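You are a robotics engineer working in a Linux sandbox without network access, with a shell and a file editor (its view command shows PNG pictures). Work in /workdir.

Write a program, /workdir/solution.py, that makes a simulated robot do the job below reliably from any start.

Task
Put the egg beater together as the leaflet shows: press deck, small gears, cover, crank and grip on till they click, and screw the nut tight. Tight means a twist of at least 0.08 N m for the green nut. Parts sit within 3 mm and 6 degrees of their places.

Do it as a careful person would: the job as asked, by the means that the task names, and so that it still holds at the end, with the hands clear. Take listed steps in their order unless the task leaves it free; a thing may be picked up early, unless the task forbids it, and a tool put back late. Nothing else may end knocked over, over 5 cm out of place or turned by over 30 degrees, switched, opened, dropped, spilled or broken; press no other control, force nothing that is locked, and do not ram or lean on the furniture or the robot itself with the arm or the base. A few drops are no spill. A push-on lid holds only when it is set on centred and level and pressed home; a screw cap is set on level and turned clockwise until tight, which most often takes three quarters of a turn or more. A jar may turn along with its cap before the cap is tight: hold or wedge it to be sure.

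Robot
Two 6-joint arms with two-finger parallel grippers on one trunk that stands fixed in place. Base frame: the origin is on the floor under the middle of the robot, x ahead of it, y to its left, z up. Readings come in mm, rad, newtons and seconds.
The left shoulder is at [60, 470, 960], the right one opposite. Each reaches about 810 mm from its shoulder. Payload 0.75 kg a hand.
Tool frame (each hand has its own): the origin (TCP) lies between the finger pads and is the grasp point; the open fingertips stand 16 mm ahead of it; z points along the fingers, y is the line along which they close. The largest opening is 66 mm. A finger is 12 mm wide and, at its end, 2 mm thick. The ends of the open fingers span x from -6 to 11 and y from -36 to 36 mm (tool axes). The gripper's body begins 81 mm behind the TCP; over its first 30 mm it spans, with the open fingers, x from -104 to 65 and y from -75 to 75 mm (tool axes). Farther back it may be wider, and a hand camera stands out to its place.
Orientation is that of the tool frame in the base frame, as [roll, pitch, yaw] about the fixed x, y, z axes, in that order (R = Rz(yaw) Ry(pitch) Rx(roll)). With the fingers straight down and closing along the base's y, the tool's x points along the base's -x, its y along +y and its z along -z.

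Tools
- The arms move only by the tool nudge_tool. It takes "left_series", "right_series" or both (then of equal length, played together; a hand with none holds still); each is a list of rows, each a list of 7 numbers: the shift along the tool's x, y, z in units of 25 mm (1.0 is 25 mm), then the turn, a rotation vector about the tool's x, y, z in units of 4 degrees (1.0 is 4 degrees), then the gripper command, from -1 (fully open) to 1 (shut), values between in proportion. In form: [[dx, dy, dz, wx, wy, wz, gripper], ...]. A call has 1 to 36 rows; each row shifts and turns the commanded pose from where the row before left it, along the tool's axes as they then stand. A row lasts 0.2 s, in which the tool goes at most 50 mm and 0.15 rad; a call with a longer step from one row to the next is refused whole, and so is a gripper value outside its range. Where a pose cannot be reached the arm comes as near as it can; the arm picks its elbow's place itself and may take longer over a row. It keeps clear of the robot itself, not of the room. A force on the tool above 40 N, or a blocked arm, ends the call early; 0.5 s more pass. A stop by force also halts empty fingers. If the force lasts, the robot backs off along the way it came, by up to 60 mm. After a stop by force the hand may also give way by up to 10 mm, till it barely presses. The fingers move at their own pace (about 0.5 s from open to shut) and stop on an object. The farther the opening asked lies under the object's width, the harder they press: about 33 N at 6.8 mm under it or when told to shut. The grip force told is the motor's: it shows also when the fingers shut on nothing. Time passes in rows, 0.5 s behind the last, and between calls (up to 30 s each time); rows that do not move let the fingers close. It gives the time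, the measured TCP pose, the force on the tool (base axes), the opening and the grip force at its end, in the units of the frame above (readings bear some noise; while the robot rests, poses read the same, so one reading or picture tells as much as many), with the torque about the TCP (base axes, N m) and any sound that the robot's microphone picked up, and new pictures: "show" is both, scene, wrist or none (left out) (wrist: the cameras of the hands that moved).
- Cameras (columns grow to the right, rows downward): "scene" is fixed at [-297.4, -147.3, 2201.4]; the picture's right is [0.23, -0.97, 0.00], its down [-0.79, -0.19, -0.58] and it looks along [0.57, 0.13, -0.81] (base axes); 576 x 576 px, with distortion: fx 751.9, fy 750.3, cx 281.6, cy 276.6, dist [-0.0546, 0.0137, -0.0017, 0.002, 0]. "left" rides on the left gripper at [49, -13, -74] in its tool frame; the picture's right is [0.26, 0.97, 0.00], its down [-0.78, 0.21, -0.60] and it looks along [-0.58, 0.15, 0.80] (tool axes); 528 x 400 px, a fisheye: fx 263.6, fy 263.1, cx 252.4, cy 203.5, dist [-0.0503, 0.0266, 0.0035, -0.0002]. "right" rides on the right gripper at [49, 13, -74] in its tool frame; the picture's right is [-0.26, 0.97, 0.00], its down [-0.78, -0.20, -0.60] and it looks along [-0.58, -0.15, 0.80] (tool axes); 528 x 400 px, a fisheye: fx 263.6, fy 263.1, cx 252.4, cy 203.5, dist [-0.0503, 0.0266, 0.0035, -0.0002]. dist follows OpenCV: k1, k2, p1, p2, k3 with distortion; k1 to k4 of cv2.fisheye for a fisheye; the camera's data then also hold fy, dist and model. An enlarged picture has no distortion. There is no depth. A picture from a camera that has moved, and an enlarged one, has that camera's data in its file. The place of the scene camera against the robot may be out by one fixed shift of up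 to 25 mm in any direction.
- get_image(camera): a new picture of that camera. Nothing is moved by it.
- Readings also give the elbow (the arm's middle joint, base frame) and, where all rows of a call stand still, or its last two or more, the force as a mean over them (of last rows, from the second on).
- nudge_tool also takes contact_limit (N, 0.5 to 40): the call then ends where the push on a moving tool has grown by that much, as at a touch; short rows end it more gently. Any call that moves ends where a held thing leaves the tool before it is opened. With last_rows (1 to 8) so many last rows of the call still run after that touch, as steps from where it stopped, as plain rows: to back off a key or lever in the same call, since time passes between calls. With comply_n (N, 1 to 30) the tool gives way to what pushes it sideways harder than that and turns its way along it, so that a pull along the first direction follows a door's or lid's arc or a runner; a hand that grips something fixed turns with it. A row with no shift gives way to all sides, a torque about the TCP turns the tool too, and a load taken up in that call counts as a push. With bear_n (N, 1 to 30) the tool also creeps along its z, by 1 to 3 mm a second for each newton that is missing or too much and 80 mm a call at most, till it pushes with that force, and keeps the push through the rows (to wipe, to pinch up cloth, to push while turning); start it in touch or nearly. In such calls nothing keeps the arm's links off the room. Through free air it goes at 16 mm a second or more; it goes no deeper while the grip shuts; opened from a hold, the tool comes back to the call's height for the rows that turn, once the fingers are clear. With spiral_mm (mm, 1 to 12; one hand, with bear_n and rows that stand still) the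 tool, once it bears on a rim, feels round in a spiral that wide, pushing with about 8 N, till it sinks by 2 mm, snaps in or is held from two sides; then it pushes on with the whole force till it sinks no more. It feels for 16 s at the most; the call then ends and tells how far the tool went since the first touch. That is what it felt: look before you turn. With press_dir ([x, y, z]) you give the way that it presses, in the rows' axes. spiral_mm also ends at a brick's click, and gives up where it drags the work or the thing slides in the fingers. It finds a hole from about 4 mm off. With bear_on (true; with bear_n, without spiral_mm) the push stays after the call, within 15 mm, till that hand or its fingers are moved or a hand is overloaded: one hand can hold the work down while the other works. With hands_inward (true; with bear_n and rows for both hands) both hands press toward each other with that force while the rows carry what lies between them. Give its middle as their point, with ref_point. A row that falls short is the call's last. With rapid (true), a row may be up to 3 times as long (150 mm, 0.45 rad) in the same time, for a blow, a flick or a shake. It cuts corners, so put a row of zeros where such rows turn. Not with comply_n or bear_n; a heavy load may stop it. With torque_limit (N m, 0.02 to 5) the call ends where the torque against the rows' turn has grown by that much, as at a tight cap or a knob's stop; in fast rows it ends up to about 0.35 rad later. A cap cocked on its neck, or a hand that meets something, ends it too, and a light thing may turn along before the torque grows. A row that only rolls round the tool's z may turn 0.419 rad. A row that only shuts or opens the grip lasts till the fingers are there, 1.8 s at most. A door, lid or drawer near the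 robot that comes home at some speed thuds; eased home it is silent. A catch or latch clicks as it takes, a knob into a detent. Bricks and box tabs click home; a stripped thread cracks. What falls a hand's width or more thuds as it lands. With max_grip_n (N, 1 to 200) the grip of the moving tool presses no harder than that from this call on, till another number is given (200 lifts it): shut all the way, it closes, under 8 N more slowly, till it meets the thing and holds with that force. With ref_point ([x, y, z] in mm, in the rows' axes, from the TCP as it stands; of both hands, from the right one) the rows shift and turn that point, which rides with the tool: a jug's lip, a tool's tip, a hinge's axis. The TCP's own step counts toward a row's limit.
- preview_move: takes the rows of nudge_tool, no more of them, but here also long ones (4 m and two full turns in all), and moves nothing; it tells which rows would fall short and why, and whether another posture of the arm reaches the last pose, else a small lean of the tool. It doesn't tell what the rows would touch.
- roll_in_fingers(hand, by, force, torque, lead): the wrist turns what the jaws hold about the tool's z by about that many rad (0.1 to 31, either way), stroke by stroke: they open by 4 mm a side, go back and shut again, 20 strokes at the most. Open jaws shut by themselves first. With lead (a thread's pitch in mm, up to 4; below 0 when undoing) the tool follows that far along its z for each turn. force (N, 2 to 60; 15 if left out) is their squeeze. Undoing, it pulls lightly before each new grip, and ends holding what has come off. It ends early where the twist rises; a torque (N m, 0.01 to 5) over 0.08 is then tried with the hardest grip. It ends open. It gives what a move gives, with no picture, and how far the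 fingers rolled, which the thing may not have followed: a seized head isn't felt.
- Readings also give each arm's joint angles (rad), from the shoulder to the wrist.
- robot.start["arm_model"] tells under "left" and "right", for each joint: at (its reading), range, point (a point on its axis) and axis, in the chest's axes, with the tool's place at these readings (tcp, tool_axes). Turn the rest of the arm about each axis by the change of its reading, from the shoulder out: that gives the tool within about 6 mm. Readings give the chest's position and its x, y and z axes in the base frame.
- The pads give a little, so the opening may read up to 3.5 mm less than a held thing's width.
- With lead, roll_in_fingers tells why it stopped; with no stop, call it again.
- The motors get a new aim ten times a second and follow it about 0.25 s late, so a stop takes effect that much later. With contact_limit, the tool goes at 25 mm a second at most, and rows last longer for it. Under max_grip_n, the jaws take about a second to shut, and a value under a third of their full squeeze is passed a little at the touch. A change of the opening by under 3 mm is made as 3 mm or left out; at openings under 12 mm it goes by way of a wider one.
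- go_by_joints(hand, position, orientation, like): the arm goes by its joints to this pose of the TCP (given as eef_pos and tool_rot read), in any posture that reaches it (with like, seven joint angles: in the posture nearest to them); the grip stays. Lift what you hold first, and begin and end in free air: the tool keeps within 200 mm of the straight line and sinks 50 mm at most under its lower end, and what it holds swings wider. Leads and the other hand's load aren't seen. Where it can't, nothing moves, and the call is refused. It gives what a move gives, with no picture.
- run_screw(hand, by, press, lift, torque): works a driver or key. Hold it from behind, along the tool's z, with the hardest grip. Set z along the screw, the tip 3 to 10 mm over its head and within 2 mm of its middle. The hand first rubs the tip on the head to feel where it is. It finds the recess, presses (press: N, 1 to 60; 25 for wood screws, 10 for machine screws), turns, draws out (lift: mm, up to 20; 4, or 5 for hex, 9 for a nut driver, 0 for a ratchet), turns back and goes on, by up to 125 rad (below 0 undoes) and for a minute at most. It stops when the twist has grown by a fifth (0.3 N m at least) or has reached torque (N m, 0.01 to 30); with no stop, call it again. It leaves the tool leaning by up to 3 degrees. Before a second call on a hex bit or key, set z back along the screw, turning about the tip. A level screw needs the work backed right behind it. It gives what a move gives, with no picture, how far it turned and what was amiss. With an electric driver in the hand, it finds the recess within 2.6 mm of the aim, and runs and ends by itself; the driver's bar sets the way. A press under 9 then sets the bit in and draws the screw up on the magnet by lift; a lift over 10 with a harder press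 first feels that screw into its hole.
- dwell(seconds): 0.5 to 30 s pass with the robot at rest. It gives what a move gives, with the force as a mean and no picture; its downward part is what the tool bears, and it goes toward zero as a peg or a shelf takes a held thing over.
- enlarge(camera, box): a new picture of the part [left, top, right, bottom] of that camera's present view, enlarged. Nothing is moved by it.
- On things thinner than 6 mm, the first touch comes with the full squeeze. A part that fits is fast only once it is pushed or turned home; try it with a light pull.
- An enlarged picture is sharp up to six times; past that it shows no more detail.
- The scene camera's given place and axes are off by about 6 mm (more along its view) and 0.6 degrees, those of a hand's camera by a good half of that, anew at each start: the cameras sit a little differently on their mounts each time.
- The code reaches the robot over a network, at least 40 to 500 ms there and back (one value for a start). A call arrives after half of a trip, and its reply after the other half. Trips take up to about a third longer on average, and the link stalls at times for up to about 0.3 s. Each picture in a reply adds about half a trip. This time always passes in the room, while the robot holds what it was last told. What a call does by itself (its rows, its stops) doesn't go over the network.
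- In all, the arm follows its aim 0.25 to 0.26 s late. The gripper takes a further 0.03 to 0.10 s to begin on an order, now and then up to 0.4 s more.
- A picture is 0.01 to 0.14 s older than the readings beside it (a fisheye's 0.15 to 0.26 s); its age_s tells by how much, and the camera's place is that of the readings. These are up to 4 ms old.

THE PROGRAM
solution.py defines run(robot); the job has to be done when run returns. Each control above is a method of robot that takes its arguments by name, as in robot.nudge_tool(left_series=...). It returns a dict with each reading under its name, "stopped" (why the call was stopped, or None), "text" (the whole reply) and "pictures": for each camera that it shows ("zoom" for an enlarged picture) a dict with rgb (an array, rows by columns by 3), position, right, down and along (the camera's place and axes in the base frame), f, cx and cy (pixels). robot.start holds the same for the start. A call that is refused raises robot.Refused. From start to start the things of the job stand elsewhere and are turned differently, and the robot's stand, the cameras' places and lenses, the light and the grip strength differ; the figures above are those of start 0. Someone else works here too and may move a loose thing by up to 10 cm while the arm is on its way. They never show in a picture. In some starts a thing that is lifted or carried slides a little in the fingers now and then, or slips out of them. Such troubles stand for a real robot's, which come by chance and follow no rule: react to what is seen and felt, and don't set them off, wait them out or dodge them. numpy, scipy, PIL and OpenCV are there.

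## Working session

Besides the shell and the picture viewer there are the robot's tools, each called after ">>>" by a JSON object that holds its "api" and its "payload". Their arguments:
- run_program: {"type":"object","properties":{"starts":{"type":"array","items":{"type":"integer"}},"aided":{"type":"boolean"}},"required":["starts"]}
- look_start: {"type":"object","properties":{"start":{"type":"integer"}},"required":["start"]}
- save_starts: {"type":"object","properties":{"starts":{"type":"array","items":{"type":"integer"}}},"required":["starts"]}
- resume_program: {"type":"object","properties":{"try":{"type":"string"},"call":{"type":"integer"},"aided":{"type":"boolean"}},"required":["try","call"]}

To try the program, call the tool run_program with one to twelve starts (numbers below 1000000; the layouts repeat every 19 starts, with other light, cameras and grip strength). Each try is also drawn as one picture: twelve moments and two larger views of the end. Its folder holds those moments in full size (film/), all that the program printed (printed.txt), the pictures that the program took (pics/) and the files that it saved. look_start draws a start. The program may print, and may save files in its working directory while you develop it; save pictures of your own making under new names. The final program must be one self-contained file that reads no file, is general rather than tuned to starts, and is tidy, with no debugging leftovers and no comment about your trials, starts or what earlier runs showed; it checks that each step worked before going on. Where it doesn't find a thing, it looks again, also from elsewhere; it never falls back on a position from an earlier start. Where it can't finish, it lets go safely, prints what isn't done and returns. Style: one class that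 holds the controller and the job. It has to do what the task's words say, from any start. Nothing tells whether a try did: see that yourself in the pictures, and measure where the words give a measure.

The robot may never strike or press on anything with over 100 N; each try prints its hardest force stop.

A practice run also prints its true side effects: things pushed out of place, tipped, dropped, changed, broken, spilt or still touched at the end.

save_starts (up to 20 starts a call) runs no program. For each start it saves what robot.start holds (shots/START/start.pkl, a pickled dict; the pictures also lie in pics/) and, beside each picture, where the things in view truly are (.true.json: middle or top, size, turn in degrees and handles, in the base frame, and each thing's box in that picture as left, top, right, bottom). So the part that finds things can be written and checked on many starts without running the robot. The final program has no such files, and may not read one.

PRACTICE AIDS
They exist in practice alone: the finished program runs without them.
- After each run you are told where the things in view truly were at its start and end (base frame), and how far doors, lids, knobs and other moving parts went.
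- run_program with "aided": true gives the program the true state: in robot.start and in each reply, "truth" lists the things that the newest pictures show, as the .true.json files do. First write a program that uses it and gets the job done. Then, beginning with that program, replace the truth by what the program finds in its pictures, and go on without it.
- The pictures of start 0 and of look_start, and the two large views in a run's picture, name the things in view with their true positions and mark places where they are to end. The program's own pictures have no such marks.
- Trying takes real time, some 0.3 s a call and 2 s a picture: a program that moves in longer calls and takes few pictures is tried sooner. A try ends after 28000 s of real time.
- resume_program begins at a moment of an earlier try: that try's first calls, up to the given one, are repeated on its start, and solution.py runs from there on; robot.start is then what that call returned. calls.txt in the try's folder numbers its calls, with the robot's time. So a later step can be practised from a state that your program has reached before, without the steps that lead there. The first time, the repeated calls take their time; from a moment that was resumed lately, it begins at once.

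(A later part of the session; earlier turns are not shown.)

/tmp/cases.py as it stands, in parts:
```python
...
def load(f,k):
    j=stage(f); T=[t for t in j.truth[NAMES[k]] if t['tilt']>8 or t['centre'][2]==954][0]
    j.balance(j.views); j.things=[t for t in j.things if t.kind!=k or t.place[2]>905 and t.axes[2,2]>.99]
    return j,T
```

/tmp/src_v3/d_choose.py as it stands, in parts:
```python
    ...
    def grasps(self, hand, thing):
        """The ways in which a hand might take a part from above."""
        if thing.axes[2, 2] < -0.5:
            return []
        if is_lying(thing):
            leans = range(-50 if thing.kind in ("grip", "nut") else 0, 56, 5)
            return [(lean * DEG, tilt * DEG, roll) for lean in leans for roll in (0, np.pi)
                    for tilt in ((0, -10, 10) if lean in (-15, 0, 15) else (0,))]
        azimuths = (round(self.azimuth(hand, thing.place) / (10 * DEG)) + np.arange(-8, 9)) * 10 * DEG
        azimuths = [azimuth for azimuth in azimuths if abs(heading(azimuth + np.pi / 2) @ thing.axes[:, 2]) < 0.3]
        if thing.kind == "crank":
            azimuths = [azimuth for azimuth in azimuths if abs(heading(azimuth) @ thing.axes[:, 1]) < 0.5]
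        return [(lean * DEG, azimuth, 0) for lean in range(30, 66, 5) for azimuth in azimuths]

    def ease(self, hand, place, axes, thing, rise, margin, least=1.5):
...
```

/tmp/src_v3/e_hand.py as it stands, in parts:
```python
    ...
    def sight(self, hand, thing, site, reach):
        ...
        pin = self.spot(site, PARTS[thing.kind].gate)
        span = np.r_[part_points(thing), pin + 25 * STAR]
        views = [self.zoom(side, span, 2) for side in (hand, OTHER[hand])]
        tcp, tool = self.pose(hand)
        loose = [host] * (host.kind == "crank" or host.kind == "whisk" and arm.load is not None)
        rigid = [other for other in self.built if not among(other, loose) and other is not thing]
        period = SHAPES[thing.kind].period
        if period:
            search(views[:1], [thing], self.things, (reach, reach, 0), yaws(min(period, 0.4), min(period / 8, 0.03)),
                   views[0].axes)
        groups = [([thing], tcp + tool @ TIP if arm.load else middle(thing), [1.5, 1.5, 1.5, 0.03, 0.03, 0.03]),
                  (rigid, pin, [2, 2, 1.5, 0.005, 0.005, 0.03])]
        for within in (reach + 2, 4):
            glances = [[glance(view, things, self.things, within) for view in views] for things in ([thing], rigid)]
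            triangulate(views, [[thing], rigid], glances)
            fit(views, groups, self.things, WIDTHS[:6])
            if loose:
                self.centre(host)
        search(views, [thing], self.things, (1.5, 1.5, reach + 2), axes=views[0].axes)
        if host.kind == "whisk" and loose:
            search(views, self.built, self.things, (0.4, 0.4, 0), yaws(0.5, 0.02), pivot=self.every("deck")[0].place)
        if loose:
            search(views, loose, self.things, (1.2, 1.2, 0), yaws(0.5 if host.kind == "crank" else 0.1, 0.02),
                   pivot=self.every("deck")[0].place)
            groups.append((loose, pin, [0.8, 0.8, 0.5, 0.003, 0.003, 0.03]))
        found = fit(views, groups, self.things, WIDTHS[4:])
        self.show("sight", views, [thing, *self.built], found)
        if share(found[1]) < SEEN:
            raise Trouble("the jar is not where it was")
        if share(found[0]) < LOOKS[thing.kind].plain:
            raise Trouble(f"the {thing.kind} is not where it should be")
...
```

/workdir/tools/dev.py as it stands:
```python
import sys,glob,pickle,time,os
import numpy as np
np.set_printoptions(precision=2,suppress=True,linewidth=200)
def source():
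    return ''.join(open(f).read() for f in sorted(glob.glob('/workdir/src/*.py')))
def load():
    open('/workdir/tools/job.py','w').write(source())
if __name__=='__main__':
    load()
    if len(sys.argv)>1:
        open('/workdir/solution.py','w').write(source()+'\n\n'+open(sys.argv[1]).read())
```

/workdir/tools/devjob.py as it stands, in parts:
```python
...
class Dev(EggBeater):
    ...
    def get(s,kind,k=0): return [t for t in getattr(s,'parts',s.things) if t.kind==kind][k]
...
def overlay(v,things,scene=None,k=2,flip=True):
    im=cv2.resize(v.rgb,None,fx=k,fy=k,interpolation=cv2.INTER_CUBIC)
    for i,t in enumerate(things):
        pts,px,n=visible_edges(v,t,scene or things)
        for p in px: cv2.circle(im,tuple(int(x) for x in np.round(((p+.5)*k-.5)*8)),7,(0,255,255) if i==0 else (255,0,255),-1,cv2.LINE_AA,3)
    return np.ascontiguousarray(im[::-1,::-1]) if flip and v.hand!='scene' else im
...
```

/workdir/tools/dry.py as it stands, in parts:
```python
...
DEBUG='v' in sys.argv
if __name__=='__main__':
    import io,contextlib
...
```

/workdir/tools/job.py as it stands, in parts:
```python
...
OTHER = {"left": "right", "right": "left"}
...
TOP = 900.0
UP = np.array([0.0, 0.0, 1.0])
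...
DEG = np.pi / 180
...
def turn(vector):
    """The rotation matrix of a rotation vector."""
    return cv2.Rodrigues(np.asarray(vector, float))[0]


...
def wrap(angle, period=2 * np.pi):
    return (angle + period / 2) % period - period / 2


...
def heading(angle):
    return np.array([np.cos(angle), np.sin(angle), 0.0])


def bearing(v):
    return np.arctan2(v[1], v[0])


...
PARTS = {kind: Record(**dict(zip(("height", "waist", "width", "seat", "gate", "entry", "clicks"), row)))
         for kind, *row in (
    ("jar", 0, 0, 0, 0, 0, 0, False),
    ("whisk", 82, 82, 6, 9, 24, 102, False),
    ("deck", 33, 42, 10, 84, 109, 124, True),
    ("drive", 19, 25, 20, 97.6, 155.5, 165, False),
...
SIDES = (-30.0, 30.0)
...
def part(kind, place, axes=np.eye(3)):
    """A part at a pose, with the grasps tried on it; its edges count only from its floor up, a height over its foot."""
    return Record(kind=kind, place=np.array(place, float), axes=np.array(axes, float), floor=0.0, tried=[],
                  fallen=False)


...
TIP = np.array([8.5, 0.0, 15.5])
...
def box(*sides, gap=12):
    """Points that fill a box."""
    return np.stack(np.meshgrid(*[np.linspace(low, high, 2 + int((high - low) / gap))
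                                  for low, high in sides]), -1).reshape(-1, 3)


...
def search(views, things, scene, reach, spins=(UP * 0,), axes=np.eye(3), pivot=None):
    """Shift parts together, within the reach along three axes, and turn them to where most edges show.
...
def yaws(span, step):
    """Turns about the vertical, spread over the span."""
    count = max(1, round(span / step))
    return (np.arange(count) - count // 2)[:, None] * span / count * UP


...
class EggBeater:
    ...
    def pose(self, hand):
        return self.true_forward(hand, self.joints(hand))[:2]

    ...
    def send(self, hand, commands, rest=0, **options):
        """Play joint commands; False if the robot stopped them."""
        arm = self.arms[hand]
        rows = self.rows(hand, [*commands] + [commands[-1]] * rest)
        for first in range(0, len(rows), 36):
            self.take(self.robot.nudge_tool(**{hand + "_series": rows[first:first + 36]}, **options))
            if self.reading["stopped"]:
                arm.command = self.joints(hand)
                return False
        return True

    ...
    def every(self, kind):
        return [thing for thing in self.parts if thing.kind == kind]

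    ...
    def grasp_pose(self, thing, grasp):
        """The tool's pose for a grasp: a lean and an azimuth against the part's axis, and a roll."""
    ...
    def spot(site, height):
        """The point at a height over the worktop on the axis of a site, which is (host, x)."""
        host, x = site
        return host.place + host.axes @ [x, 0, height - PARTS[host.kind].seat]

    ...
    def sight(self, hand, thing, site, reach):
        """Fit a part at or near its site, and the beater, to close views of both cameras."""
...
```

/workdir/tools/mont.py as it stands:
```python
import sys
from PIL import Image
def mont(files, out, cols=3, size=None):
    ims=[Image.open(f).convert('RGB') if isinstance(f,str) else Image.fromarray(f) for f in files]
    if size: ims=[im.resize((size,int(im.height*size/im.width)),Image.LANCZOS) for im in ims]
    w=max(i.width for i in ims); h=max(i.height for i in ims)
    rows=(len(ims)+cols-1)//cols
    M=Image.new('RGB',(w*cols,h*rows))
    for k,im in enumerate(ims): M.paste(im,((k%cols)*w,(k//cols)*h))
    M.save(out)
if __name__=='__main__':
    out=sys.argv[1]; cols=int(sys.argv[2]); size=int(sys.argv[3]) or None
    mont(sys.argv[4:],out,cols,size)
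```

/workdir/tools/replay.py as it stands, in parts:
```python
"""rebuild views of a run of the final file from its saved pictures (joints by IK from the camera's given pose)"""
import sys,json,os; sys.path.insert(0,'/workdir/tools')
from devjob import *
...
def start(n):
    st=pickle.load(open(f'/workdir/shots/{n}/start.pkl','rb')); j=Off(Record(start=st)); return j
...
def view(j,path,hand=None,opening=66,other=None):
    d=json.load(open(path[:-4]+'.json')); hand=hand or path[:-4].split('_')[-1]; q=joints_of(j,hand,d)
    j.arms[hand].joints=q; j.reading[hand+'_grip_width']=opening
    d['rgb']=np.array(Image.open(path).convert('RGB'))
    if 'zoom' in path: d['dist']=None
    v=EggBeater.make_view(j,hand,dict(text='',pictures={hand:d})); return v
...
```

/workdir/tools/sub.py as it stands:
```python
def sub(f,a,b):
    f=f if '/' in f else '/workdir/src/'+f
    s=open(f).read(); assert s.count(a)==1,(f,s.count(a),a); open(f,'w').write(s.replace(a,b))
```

```bash
cd /workdir; export OMP_NUM_THREADS=1; cat > /tmp/r101.py <<'EOF'
import sys; sys.path.insert(0,'/workdir/tools')
from replay import *
d='/workdir/runs/032_start100/'
def state(kinds):
    j=start(100); vars(j).update(pickle.load(open('/tmp/j100.pkl','rb')))
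    jar=j.get('jar'); j.built=[jar]
    def put(t,site,yaw=0):
        t.place=j.spot(site,PARTS[t.kind].seat); t.axes=jar.axes@turn(yaw*UP); t.floor=0; j.built.append(t)
    deck=j.get('deck')
    for w,x in zip(j.every('whisk'),SIDES): put(w,(jar,x))
    for t in j.built: t.floor=97-PARTS[t.kind].seat
    put(deck,(jar,0)); put(j.get('drive'),(deck,0)); j.get('drive').floor=9
    for g,w in zip(j.every('gear'),j.every('whisk')): put(g,(w,0)); g.floor=9
    put(j.get('cover'),(deck,0)); return j
def feed(j,a,b,hand,op):
    v1=view(j,d+f'pics/{a}_zoom.png',hand,op); v2=view(j,d+f'pics/{b}_zoom.png',OTHER[hand],66); v1=view(j,d+f'pics/{a}_zoom.png',hand,op)
    vs=[v1,v2]; j.zoom=lambda *a:vs.pop(0); return [v1,v2]
if __name__=='__main__':
  ims=[]
  for yaw in (-113,-125,-140):
    j=state(0); c=j.get('crank'); deck=j.get('deck'); c.place=j.spot((deck,0),132); c.axes=turn(yaw*DEG*UP)
    vs=feed(j,616,617,'right',35)
    try: j.sight('right',c,(deck,0),3)
    except Trouble as e: print(e)
    ims+=[overlay(v,[c]+j.built,j.things,k=0.7) for v in vs]
  tcp,tool=j.pose('right'); print(tcp,bearing(tool[:,2])/DEG)
  for a,b in((637,638),(642,643),(668,669),(816,817)):
    feed(j,a,b,'right',17); tcp,tool=j.pose('right'); tip=tcp+tool@TIP; print(a,tip,bearing(tip-deck.place)/DEG,np.linalg.norm((tip-deck.place)[:2]))
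  mont(ims,'/tmp/m1.png',4,320)
EOF
time python3 /tmp/r101.py 2>&1 | tail -25
```

```text
sight crank 461.3 90.8 1033.6 tilt -0.3 -0.3 yaw -109.3 found 131/232 406/673 237/301 368/473
sight crank 461.4 90.8 1033.6 tilt -0.3 -0.0 yaw -121.1 found 190/238 474/642 271/316 361/471
sight crank 461.2 90.7 1033.7 tilt 0.1 1.7 yaw -127.5 found 94/235 416/624 249/291 359/450
[ 458.99   84.82 1081.75] 70.98144413223172
637 [ 457.59   35.93 1069.35] -94.35779150920789 55.00968191896607
642 [ 459.64   38.11 1066.31] -92.3168052762249 52.710060850650315
668 [ 460.43   37.19 1068.35] -91.42578825707747 53.598445625010335
816 [ 431.69   44.08 1071.92] -122.78560279439824 55.54088452180919
real	0m8.849s
user	0m8.687s
sys	0m0.140s
```

```bash
cd /workdir/runs/032_start103/pics; python3 /workdir/tools/mont.py /tmp/m1.png 4 320 442_zoom.png 521_zoom.png 606_zoom.png 617_zoom.png 618_zoom.png 621_zoom.png 622_zoom.png 649_zoom.png; for n in 442 521 606; do cat ${n}_zoom.json; echo; done; cd ..; grep -n enlarge calls.txt | sed -n 48,54p; sed -n 415,440p calls.txt | tr '\n' ';' | sed 's/ s / /g; s/nudge_tool/n/g'; echo; sed -n 495,520p calls.txt | tr '\n' ';' | sed 's/ s / /g; s/nudge_tool/n/g'; ls film
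```

```text
{"position": [362.5, -212.8, 972.6], "right": [-0.8719, -0.4576, 0.1744], "down": [0.0543, 0.2636, 0.9631], "along": [-0.4866, 0.8492, -0.205], "f": 345.4, "cx": 436.0, "cy": 467.2, "age_s": 0.171}
{"position": [363.2, -220.9, 949.1], "right": [-0.8419, -0.4947, 0.2157], "down": [0.2125, 0.0636, 0.9751], "along": [-0.4961, 0.8667, 0.0516], "f": 213.9, "cx": 458.5, "cy": 458.5, "age_s": 0.185}
{"position": [219.4, -110.9, 960.0], "right": [0.3012, 0.9318, -0.2024], "down": [0.2191, 0.1389, 0.9658], "along": [0.9281, -0.3352, -0.1623], "f": 873.1, "cx": 195.2, "cy": 502.0, "age_s": 0.172}
394:394 598.0 s enlarge
395:395 598.3 s enlarge
399:399 612.4 s enlarge
475:475 749.9 s enlarge
556:556 891.4 s enlarge
567:567 913.4 s enlarge
568:568 913.8 s enlarge
415 640.9 go_by_joints;416 642.4 n;417 642.7 get_image;418 644.4 n;419 645.4 go_by_joints;420 646.9 n;421 647.1 get_image;422 649.3 n;423 650.2 go_by_joints;424 651.8 n;425 652.0 get_image;426 655.0 n;427 656.0 go_by_joints;428 657.5 n;429 657.8 get_image;430 660.9 n;431 661.9 go_by_joints;432 663.5 n;433 663.7 get_image;434 665.6 n;435 666.6 go_by_joints;436 668.1 n;437 668.4 get_image;438 670.7 n;439 671.7 go_by_joints;440 673.3 n;
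495 780.2 n;496 781.1 go_by_joints;497 782.7 n;498 782.9 get_image;499 784.9 n;500 785.8 go_by_joints;501 787.4 n;502 787.6 get_image;503 789.8 n;504 790.7 go_by_joints;505 792.2 n;506 792.5 get_image;507 795.2 n;508 796.2 go_by_joints;509 797.8 n;510 798.0 get_image;511 801.3 n;512 802.2 go_by_joints;513 803.8 n;514 804.0 get_image;515 806.0 n;516 806.9 go_by_joints;517 808.5 n;518 808.7 get_image;519 811.1 n;520 812.0 go_by_joints;00_0s.png
01_51s.png
02_117s.png
03_184s.png
04_257s.png
05_416s.png
06_572s.png
07_832s.png
08_984s.png
09_1217s.png
10_1422s.png
11_1741s.png
```

View /tmp/m1.png

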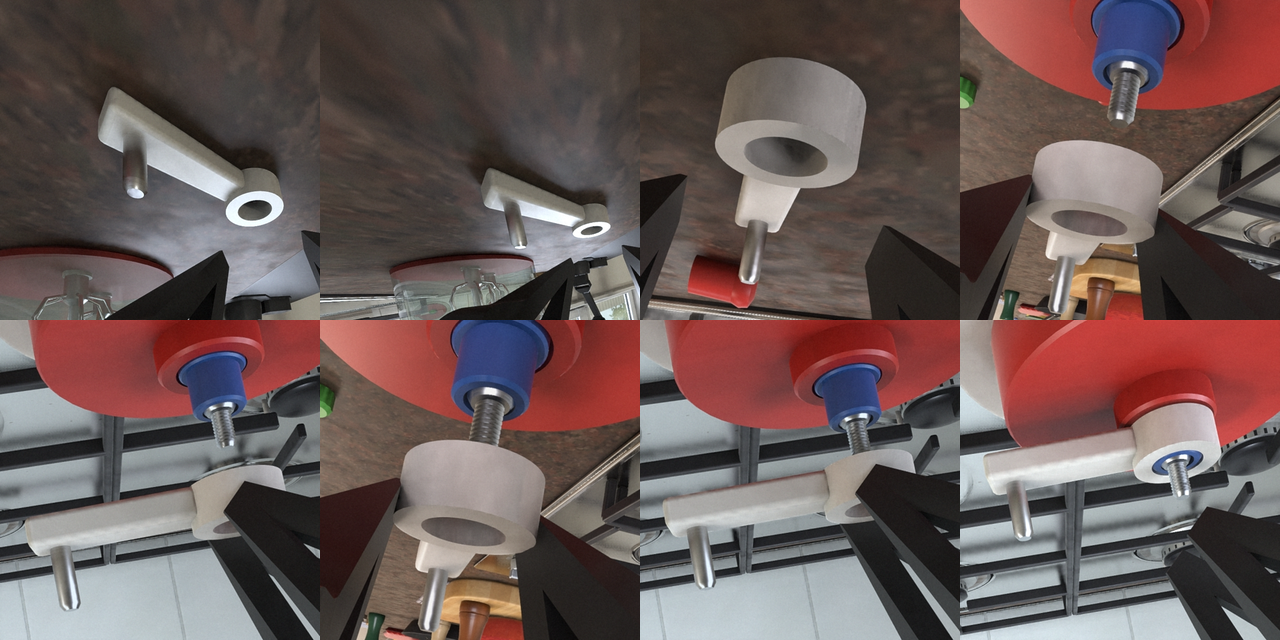

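```bash
cd /workdir; export OMP_NUM_THREADS=1; cat > /tmp/r102.py <<'EOF'
import sys; sys.path.insert(0,'/workdir/tools')
from replay import *
j=start(100); c=part('crank',[0,0,TOP])
F=np.concatenate([box((-3.5-0.36*b,8.5+0.3*b),(0,min(2.3+0.43*b,27)),(15.5-b,)*2,gap=1.5) for b in np.arange(0,75,1.)])
def gap(P):
    x,y,z=(P-[0,0,TOP]).T
    arm=np.max([12-x,x-58,np.abs(y)-7,z-8],0); pin=np.maximum(np.hypot(x-50,y)-3,z-26.7); return min(arm.min(),99),pin.min()
print('gap arm/pin (mm); rows lean, columns offset from the axis')
for base,name in((180,'arm toward hand'),(0,'arm away')):
  print(name)
  for lean in range(30,66,5):
    row=[]
    for off in (0,10,15,20,30,40,50):
        p,R=j.grasp_pose(c,(lean*DEG,(base+off)*DEG,0)); G=F+[0,13.5,0]; P=p+np.r_[G,G*[1,-1,1]]@R.T; row.append('%5.1f/%5.1f'%gap(P))
    print(lean,' '.join(row))
for n,d,pic,yaw in((100,'032_start100',451,-113.2),(100,'032_start103',442,-20),(100,'032_start103',521,-20)):
    v=view(j,f'/workdir/runs/{d}/pics/{pic}_zoom.png','right',40); R=j.pose('right')[1]; print(d,pic,'lean',round(np.arccos(-R[2,2])/DEG),'offset',round(wrap(bearing(R[:,2])-yaw*DEG-np.pi)/DEG))
EOF
python3 /tmp/r102.py; grep -h "PLAN crank" runs/02[2-7]_start*/log.txt | sort | uniq -c | head -30
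```

```text
gap arm/pin (mm); rows lean, columns offset from the axis
arm toward hand
30   6.5/ 14.2   4.6/ 10.9   3.8/ 10.2   3.1/  9.5   1.7/  7.9   0.2/  5.2  -0.6/  3.7
35   6.5/ 11.7   4.3/  8.2   3.5/  7.0   2.7/  6.5   1.1/  4.9  -0.2/  2.7  -1.0/  2.3
40   6.5/ 10.5   4.0/  5.0   3.1/  3.9   2.1/  3.3   0.8/  2.0  -0.5/ -0.1  -1.5/  1.8
45   6.5/ 10.5   3.6/  2.1   2.5/  0.5   1.6/  0.1   0.1/ -1.0  -1.0/ -2.3  -1.8/  1.6
50   6.5/ 10.5   3.1/  1.8   1.9/ -2.3   1.1/ -2.4  -0.5/ -2.7  -1.6/ -2.9  -2.2/  1.5
55   6.5/ 10.5   2.4/  1.8   1.2/ -2.4   0.3/ -2.4  -1.2/ -2.9  -2.2/ -2.7  -2.8/  1.4
60   6.5/ 10.5   1.5/  1.8   0.3/ -2.4  -0.7/ -2.4  -1.9/ -2.9  -2.9/ -2.8  -3.3/  1.5
65   6.5/ 10.5   0.0/  1.8  -1.2/ -2.4  -2.0/ -2.4  -3.1/ -2.8  -3.7/ -3.0  -4.0/  1.7
arm away
30   6.5/ 37.9   4.3/ 35.2   3.1/ 33.9   1.8/ 32.6  -0.2/ 30.2  -1.5/ 28.2  -2.2/ 25.0
35   6.5/ 38.4   4.4/ 35.7   3.2/ 34.5   2.0/ 33.2   0.4/ 30.7  -0.9/ 29.0  -1.8/ 27.1
40   6.5/ 39.0   4.5/ 36.3   3.4/ 35.1   2.2/ 33.8   0.6/ 31.4  -0.6/ 29.5  -1.6/ 28.3
45   6.5/ 39.7   4.6/ 37.0   3.6/ 35.8   2.8/ 34.5   1.1/ 32.0  -0.3/ 30.1  -1.4/ 28.9
50   6.5/ 40.4   4.8/ 37.8   3.8/ 36.6   3.0/ 35.3   1.6/ 32.8  -0.1/ 30.8  -1.2/ 29.5
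55   6.5/ 41.2   4.9/ 38.6   4.2/ 37.4   3.3/ 36.1   1.9/ 33.6   0.2/ 31.5  -1.0/ 30.1
60   6.5/ 42.1   5.1/ 39.5   4.4/ 38.3   3.7/ 37.0   2.2/ 34.4   0.6/ 32.3  -0.7/ 30.7
65   6.5/ 43.0   5.3/ 40.4   4.6/ 39.2   4.0/ 37.9   2.5/ 35.3   0.9/ 33.1  -0.4/ 31.4
032_start100 451 lean 57 offset -28
032_start103 442 lean 42 offset -31
032_start103 521 lean 57 offset -31
      1 PLAN crank left [  30. -110.    0.] 0 -4.1
      1 PLAN crank left [ 50. -10.   0.] 33 -3.0
      1 PLAN crank left [35. 20.  0.] 33 -3.6
      1 PLAN crank left [40. 20.  0.] 33 -6.2
      1 PLAN crank left [45.  0.  0.] 33 -3.3
      1 PLAN crank left [45. 30.  0.] 33 -4.4
      1 PLAN crank right [ 40. -10.   0.] 33 -4.0
      1 PLAN crank right [ 40. 130.   0.] 33 -3.1
      1 PLAN crank right [ 45. -10.   0.] 33 -5.7
      1 PLAN crank right [ 55. -10.   0.] 33 -6.1
      1 PLAN crank right [30. 70.  0.] 0 -3.8
      1 PLAN crank right [30. 70.  0.] 0 -4.8
      1 PLAN crank right [30. 80.  0.] 0 -4.8
      1 PLAN crank right [50. 20.  0.] 33 -2.6
      1 PLAN crank right [55. 50.  0.] 33 -2.7
      1 PLAN crank right [55. 50.  0.] 33 -3.1
```

```bash
cd /workdir; export OMP_NUM_THREADS=1; cat > /tmp/e2.py <<'EOF'
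import sys; sys.path.insert(0,'/workdir/tools')
from sub import sub
sub('d_choose.py','''        if thing.kind == "crank":
            azimuths = [azimuth for azimuth in azimuths if abs(heading(azimuth) @ thing.axes[:, 1]) < 0.5]
        return [(lean * DEG, azimuth, 0) for lean in range(30, 66, 5) for azimuth in azimuths]
''','''        grasps = [(lean * DEG, azimuth, 0) for lean in range(30, 66, 5) for azimuth in azimuths]
        return [grasp for grasp in grasps if thing.kind != "crank" or self.straddles(thing, *grasp[:2])]

    @staticmethod
    def straddles(crank, lean, azimuth):
        """Whether fingers that shut on the crank's hub keep clear of its arm and its pin."""
        ahead, aside, _ = heading(azimuth) @ crank.axes
        return abs(aside) < (0.42 if ahead > 0 or lean < 38 * DEG else 0.16)
''')
sub('e_hand.py','''            search(views[:1], [thing], self.things, (reach, reach, 0), yaws(min(period, 0.4), min(period / 8, 0.03)),
                   views[0].axes)
''','''            spins = yaws(1.0 if thing.kind == "crank" else min(period, 0.4), min(period / 8, 0.03))
            search(views[:1], [thing], self.things, (reach, reach, 0), spins, views[0].axes, thing.place)
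''')
sub('e_hand.py','''yaws(0.5 if host.kind == "crank" else 0.1, 0.02)''','''yaws(1.0 if host.kind == "crank" else 0.1, 0.02)''')
EOF
python3 /tmp/e2.py; python3 tools/dev.py
cat > /tmp/r103.py <<'EOF'
import sys; sys.path.insert(0,'/tmp')
from r101 import *
for yaw in (-97,-105,-113,-125,-140,-147):
    j=state(0); c=j.get('crank'); deck=j.get('deck'); c.place=j.spot((deck,0),132); c.axes=turn(yaw*DEG*UP)
    vs=feed(j,616,617,'right',35)
    try: j.sight('right',c,(deck,0),3)
    except Trouble as e: print(e)
print('held')
for yaw in (-97,-105,-113,-125,-140,-147):
    j=state(0); c=j.get('crank'); deck=j.get('deck'); c.place=j.spot((deck,0),165); c.axes=turn(yaw*DEG*UP)
    vs=feed(j,583,584,'right',27); j.arms['right'].load=c
    try: j.sight('right',c,(deck,0),5)
    except Trouble as e: print(e)
print('host')
for yaw in (-97,-105,-113,-125,-140,-147):
    j=state(0); c=j.get('crank'); deck=j.get('deck'); c.place=j.spot((deck,0),132); c.axes=turn(yaw*DEG*UP); c.floor=0; j.built.append(c)
    vs=feed(j,816,817,'right',17); g=j.get('grip'); g.axes=np.eye(3); g.place=deck.place*[1,1,0]+50*heading(-122*DEG)+1068*UP; j.arms['right'].load=g
    try: j.sight('right',g,(c,50),5)
    except Trouble as e: print(e)
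    print('   crank',round(bearing(c.axes[:,0])/DEG,1))
EOF
time python3 /tmp/r103.py
```

```text
sight crank 461.4 90.8 1033.6 tilt -0.3 -0.0 yaw -121.1 found 190/238 474/642 270/316 362/470
sight crank 461.4 90.8 1033.6 tilt -0.3 -0.0 yaw -121.1 found 190/238 474/643 269/316 362/471
sight crank 461.4 90.8 1033.6 tilt -0.3 -0.0 yaw -121.1 found 190/238 474/642 271/316 360/474
sight crank 461.4 90.8 1033.6 tilt -0.3 -0.0 yaw -121.1 found 190/238 474/642 268/315 362/472
sight crank 461.4 90.8 1033.6 tilt -0.3 -0.0 yaw -121.1 found 190/238 476/642 270/316 362/473
sight crank 461.4 90.8 1033.6 tilt -0.3 -0.0 yaw -121.1 found 190/238 475/642 268/315 362/470
held
sight crank 459.8 91.2 1067.0 tilt -0.4 -0.3 yaw -119.0 found 180/245 106/114 322/377 501/629
sight crank 459.8 91.2 1067.0 tilt -0.4 -0.3 yaw -119.0 found 180/245 106/114 322/377 501/629
sight crank 459.8 91.2 1067.0 tilt -0.4 -0.3 yaw -119.0 found 180/245 106/114 322/377 501/629
sight crank 459.8 91.2 1067.0 tilt -0.4 -0.3 yaw -119.0 found 180/245 106/114 322/377 501/629
sight crank 459.8 91.2 1067.0 tilt -0.4 -0.3 yaw -119.0 found 180/245 106/114 322/377 501/629
sight crank 459.8 91.2 1067.0 tilt -0.4 -0.3 yaw -119.0 found 180/245 106/114 322/377 502/629
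host
sight grip 435.5 47.2 1068.7 tilt 0.6 0.3 yaw 0.1 found 114/166 229/364 355/388 0/0 292/341 152/291
   crank -120.9
sight grip 435.5 47.2 1068.7 tilt 0.6 0.4 yaw 0.1 found 114/166 230/365 352/386 0/0 293/341 152/291
   crank -120.9
sight grip 435.5 47.2 1068.7 tilt 0.6 0.4 yaw 0.1 found 114/166 229/364 351/384 0/0 293/341 152/291
   crank -120.9
sight grip 435.5 47.2 1068.7 tilt 0.6 0.4 yaw 0.1 found 114/166 230/365 351/380 0/1 293/340 151/291
   crank -120.9
sight grip 435.2 47.1 1068.8 tilt 1.0 0.2 yaw 0.1 found 115/165 233/363 360/422 3/4 179/352 148/290
   crank -122.9
sight grip 435.2 47.1 1068.8 tilt 1.0 0.2 yaw 0.1 found 114/165 231/363 358/423 3/4 179/353 150/290
   crank -122.9
real	0m42.593s
user	0m42.398s
sys	0m0.196s
```

```bash
cd /workdir; export OMP_NUM_THREADS=1; (python3 tools/dry.py 'range(0,19,2)' '[0,2]' > /tmp/dryA.txt 2>&1 &) ; python3 tools/dry.py 'range(1,19,2)' '[0,2]' > /tmp/dryB.txt 2>&1; while pgrep -f tools/dry.py >/dev/null; do sleep 3; done; cut -c1-250 /tmp/dryA.txt /tmp/dryB.txt
```

```text
Still running in the background as job /tmp/bash_jobs.1000/91d5492f7d6d (pid 14858).
```

```bash
cut -c1-200 /tmp/dryA.txt /tmp/dryB.txt; pgrep -af dry.py
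```

```text
0 0 52s whiskL-1 whiskL-0 deckL-0 driveR-2 gearL-2 gearR-1 coverR-2 crankR*-5 crankR-4 gripR*-4 gripR-3 nutL-1 twistL55/70
2 0 58s whiskL-0 whiskL-0 deckL-1 driveR-2 gearL-2 gearR-2 coverL-1 crankL-4 gripR-4 nutR*-1 nutL-1 twistL50/100
4 0 78s whiskL-0 whiskL-0 deckL-1 driveR-1 gearR-1 gearL-4 coverL-1 crankR*-5 crankL-3 gripR-3 nutR-4 twistL45/120
6 0 67s whiskR-0 whiskL-0 deckL-0 driveR-1 gearR-4 gearR-1 coverR-1 crankR-4 gripR-3 nutR-1 twistR45/120
8 0 63s whiskL-0 whiskL-0 deckL-0 driveL-1 gearR-2 gearL-1 coverR-1 crankL-4 gripR-2 nutR-1 twistL45/120
10 0 58s whiskL-0 whiskL-0 deckL-0 driveR-1 gearR-2 gearL-1 coverR-1 crankL-5 gripR-3 nutR-2 twistL45/120
12 0 58s whiskL-0 whiskL-0 deckL-1 driveR-1 gearR-1 gearL-2 coverR-1 crankL-2 gripR-3 nutR-1 twistR45/120
14 0 83s whiskR-0 whiskL-0 deckL-0 driveR-1 gearL-1 gearR-2 coverR-1 crankR-6 gripR-3 nutR-1 twistR45/120
16 0 51s whiskL-0 whiskL-0 deckL-0 driveR-2 gearR-1 gearL-1 coverL-1 crankR*-5 crankL-3 gripR-3 nutR-3 twistL55/120
18 0 73s whiskL-0 whiskL-0 deckL-1 driveR-1 gearR-1 gearR*-2 gearL-2 coverR-1 crankR-3 gripR-3 nutL-1 twistL50/110
0 2 72s whiskL-1 whiskL-0 deckL-1 driveR-1 gearR*-2 gearL-2 gearR-1 coverR-1 crankR-4 gripR*-3 gripR-3 nutL-1 twistL55/70
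2 2 68s whiskL-0 whiskL-0 deckL-1 driveR-2 gearR-2 gearL-2 coverL-1 crankL-4 gripR-4 nutR*-1 nutL-1 twistL60/120
4 2 78s whiskL-0 whiskL-0 deckL-1 driveR-1 gearR-1 gearL-4 coverL-1 crankR*-4 crankL-3 gripR-3 nutR-3 twistL50/120
6 2 73s whiskR-0 whiskL-0 deckL-1 driveR-1 gearR-4 gearR-2 coverR-1 crankR-4 gripR-2 nutR-1 twistR45/120
8 2 67s whiskL-0 whiskL-0 deckL-1 driveL-1 gearR-2 gearL-1 coverR-1 crankL-4 gripR-3 nutR-1 twistL45/120
10 2 113s whiskL-0 whiskL-0 deckL-0 driveR-1 gearR-1 gearL-1 coverR-1 crankR*-4 crankL-3 gripR-3 nutR-3 twistL45/120
12 2 71s whiskL-0 whiskL-0 deckL-1 driveR-1 gearR-1 gearL-2 coverR-1 crankR*-4 crankL-2 gripR-3 nutR-1 twistR45/120
1 0 70s whiskL-0 whiskL-0 deckL-1 driveR-1 gearR-1 gearL-1 coverR-1 crankR*-4 crankR-3 gripR-3 nutL-1 twistL55/90
3 0 51s whiskL-0 whiskL-0 deckL-0 driveR-1 gearR-1 gearL-1 coverR-1 crankR-4 gripL-2 nutR-1 twistL45/100
5 0 59s whiskL-0 whiskL-0 deckL-1 driveR-1 gearL-4 gearR-1 coverL-1 crankL-3 gripR-3 nutL-1 twistL50/120
7 0 91s whiskL-0 whiskL-0 deckL-1 driveL-1 gearR*-4 gearL-4 gearR-2 coverL-1 crankL*-4 crankL-3 gripR-3 nutL-1 twistL45/120
9 0 63s whiskL-0 whiskL-0 deckL-0 driveR-1 gearR-1 gearL-1 coverR-1 crankL-3 gripR-3 nutR-1 twistR45/110
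11 0 74s whiskL-0 whiskL-0 deckL-0 driveR-1 gearR-1 gearR*-2 gearL-2 coverR-1 crankR*-4 crankR-3 gripL-3 nutR-1 twistL50/110
13 0 83s whiskL-0 whiskL-0 deckL-0 driveR-1 gearR-1 gearL-1 coverR-1 crankR*-5 crankL-4 gripR-3 nutR-1 twistL50/120
15 0 50s whiskL-0 whiskL-0 deckL-0 driveL-1 gearR*-1 gearL-1 gearR-2 coverL-1 crankL-4 gripR-4 nutR-4 twistL60/120
17 0 71s whiskL-0 whiskL-0 deckL-0 driveR-1 gearR-1 gearL-1 coverR-1 crankL*-5 crankR-4 gripR-3 nutR-3 twistL50/80
1 2 71s whiskL-0 whiskL-0 deckL-1 driveR-1 gearR-1 gearL-1 coverR-1 crankR*-4 crankR-3 gripR-4 nutL-1 twistL55/90
3 2 67s whiskL-0 whiskL-0 deckL-0 driveR-2 gearR-1 gearL-1 coverR-1 crankR*-5 crankL-3 gripL-2 nutR-2 twistL45/120
5 2 52s whiskL-0 whiskL-0 deckL-0 driveR-1 gearL-4 gearR-1 coverL-1 crankL-3 gripR-3 nutL-1 twistL45/110
7 2 57s whiskL-0 whiskL-0 deckL-1 driveL-1 gearR-7 gearR-2 coverL-1 crankL-4 gripR-3 nutL-1 twistL45/120
9 2 69s whiskL-0 whiskL-0 deckL-0 driveR-1 gearR-1 gearL-1 coverR-1 crankL-2 gripR-3 nutR-1 twistR45/110
11 2 67s whiskL-0 whiskL-0 deckL-0 driveR-1 gearR-1 gearR*-2 gearL-2 coverR-1 crankR-3 gripR-2 nutR-1 twistL45/110
13 2 65s whiskL-0 whiskL-0 deckL-0 driveR-1 gearR-1 gearL-1 coverR-1 crankR-3 gripR-3 nutR-1 twistL50/100
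15 2 76s whiskL-0 whiskL-0 deckL-0 driveL-1 gearR*-1 gearL-1 gearR-2 coverL-1 crankL-5 gripR*-4 gripR-3 nutR-3 twistL60/120
```

```bash
cd /workdir; for i in $(seq 100); do pgrep -f 'python3.13 tools/dry' >/dev/null || break; sleep 4; done; tail -n3 /tmp/dryA.txt | cut -c1-200; tail -n1 /tmp/dryB.txt | cut -c1-200; python3 tools/dev.py; python3 tools/final.py; cp solution.py tools/final_v4.py; rm -rf /tmp/src_v4; cp -r src /tmp/src_v4; diff tools/final_v3.py solution.py
```

```text
14 2 78s whiskL-0 whiskR-0 deckL-0 driveR-1 gearR-2 gearL-1 coverR-1 crankL-3 gripR-2 nutR-1 twistR45/110
16 2 64s whiskL-0 whiskL-0 deckL-0 driveR-2 gearR-1 gearL-1 coverL-1 crankR*-4 crankL-3 gripR-4 nutR-3 twistL55/120
18 2 76s whiskL-0 whiskL-0 deckL-1 driveL-1 gearR-1 gearR*-2 gearL-2 coverR-1 crankL-6 gripR-4 nutL-1 twistL55/120
17 2 82s whiskL-0 whiskL-0 deckL-0 driveR-1 gearR-1 gearL-1 coverR-1 crankL*-5 crankR-3 gripR*-4 gripR-3 nutR-3 twistL50/80
unused local search score
unused local strays total
lines 1919 long []
1357,1359c1357,1364
<         if thing.kind == "crank":
<             azimuths = [azimuth for azimuth in azimuths if abs(heading(azimuth) @ thing.axes[:, 1]) < 0.5]
<         return [(lean * DEG, azimuth, 0) for lean in range(30, 66, 5) for azimuth in azimuths]
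---
>         grasps = [(lean * DEG, azimuth, 0) for lean in range(30, 66, 5) for azimuth in azimuths]
>         return [grasp for grasp in grasps if thing.kind != "crank" or self.straddles(thing, *grasp[:2])]
> 
>     @staticmethod
>     def straddles(crank, lean, azimuth):
>         """Whether fingers that shut on the crank's hub keep clear of its arm and its pin."""
>         ahead, aside, _ = heading(azimuth) @ crank.axes
>         return abs(aside) < (0.42 if ahead > 0 or lean < 38 * DEG else 0.16)
1585,1586c1590,1591
<             search(views[:1], [thing], self.things, (reach, reach, 0), yaws(min(period, 0.4), min(period / 8, 0.03)),
<                    views[0].axes)
---
>             spins = yaws(1.0 if thing.kind == "crank" else min(period, 0.4), min(period / 8, 0.03))
>             search(views[:1], [thing], self.things, (reach, reach, 0), spins, views[0].axes, thing.place)
1599c1604
<             search(views, loose, self.things, (1.2, 1.2, 0), yaws(0.5 if host.kind == "crank" else 0.1, 0.02),
---
>             search(views, loose, self.things, (1.2, 1.2, 0), yaws(1.0 if host.kind == "crank" else 0.1, 0.02),
```

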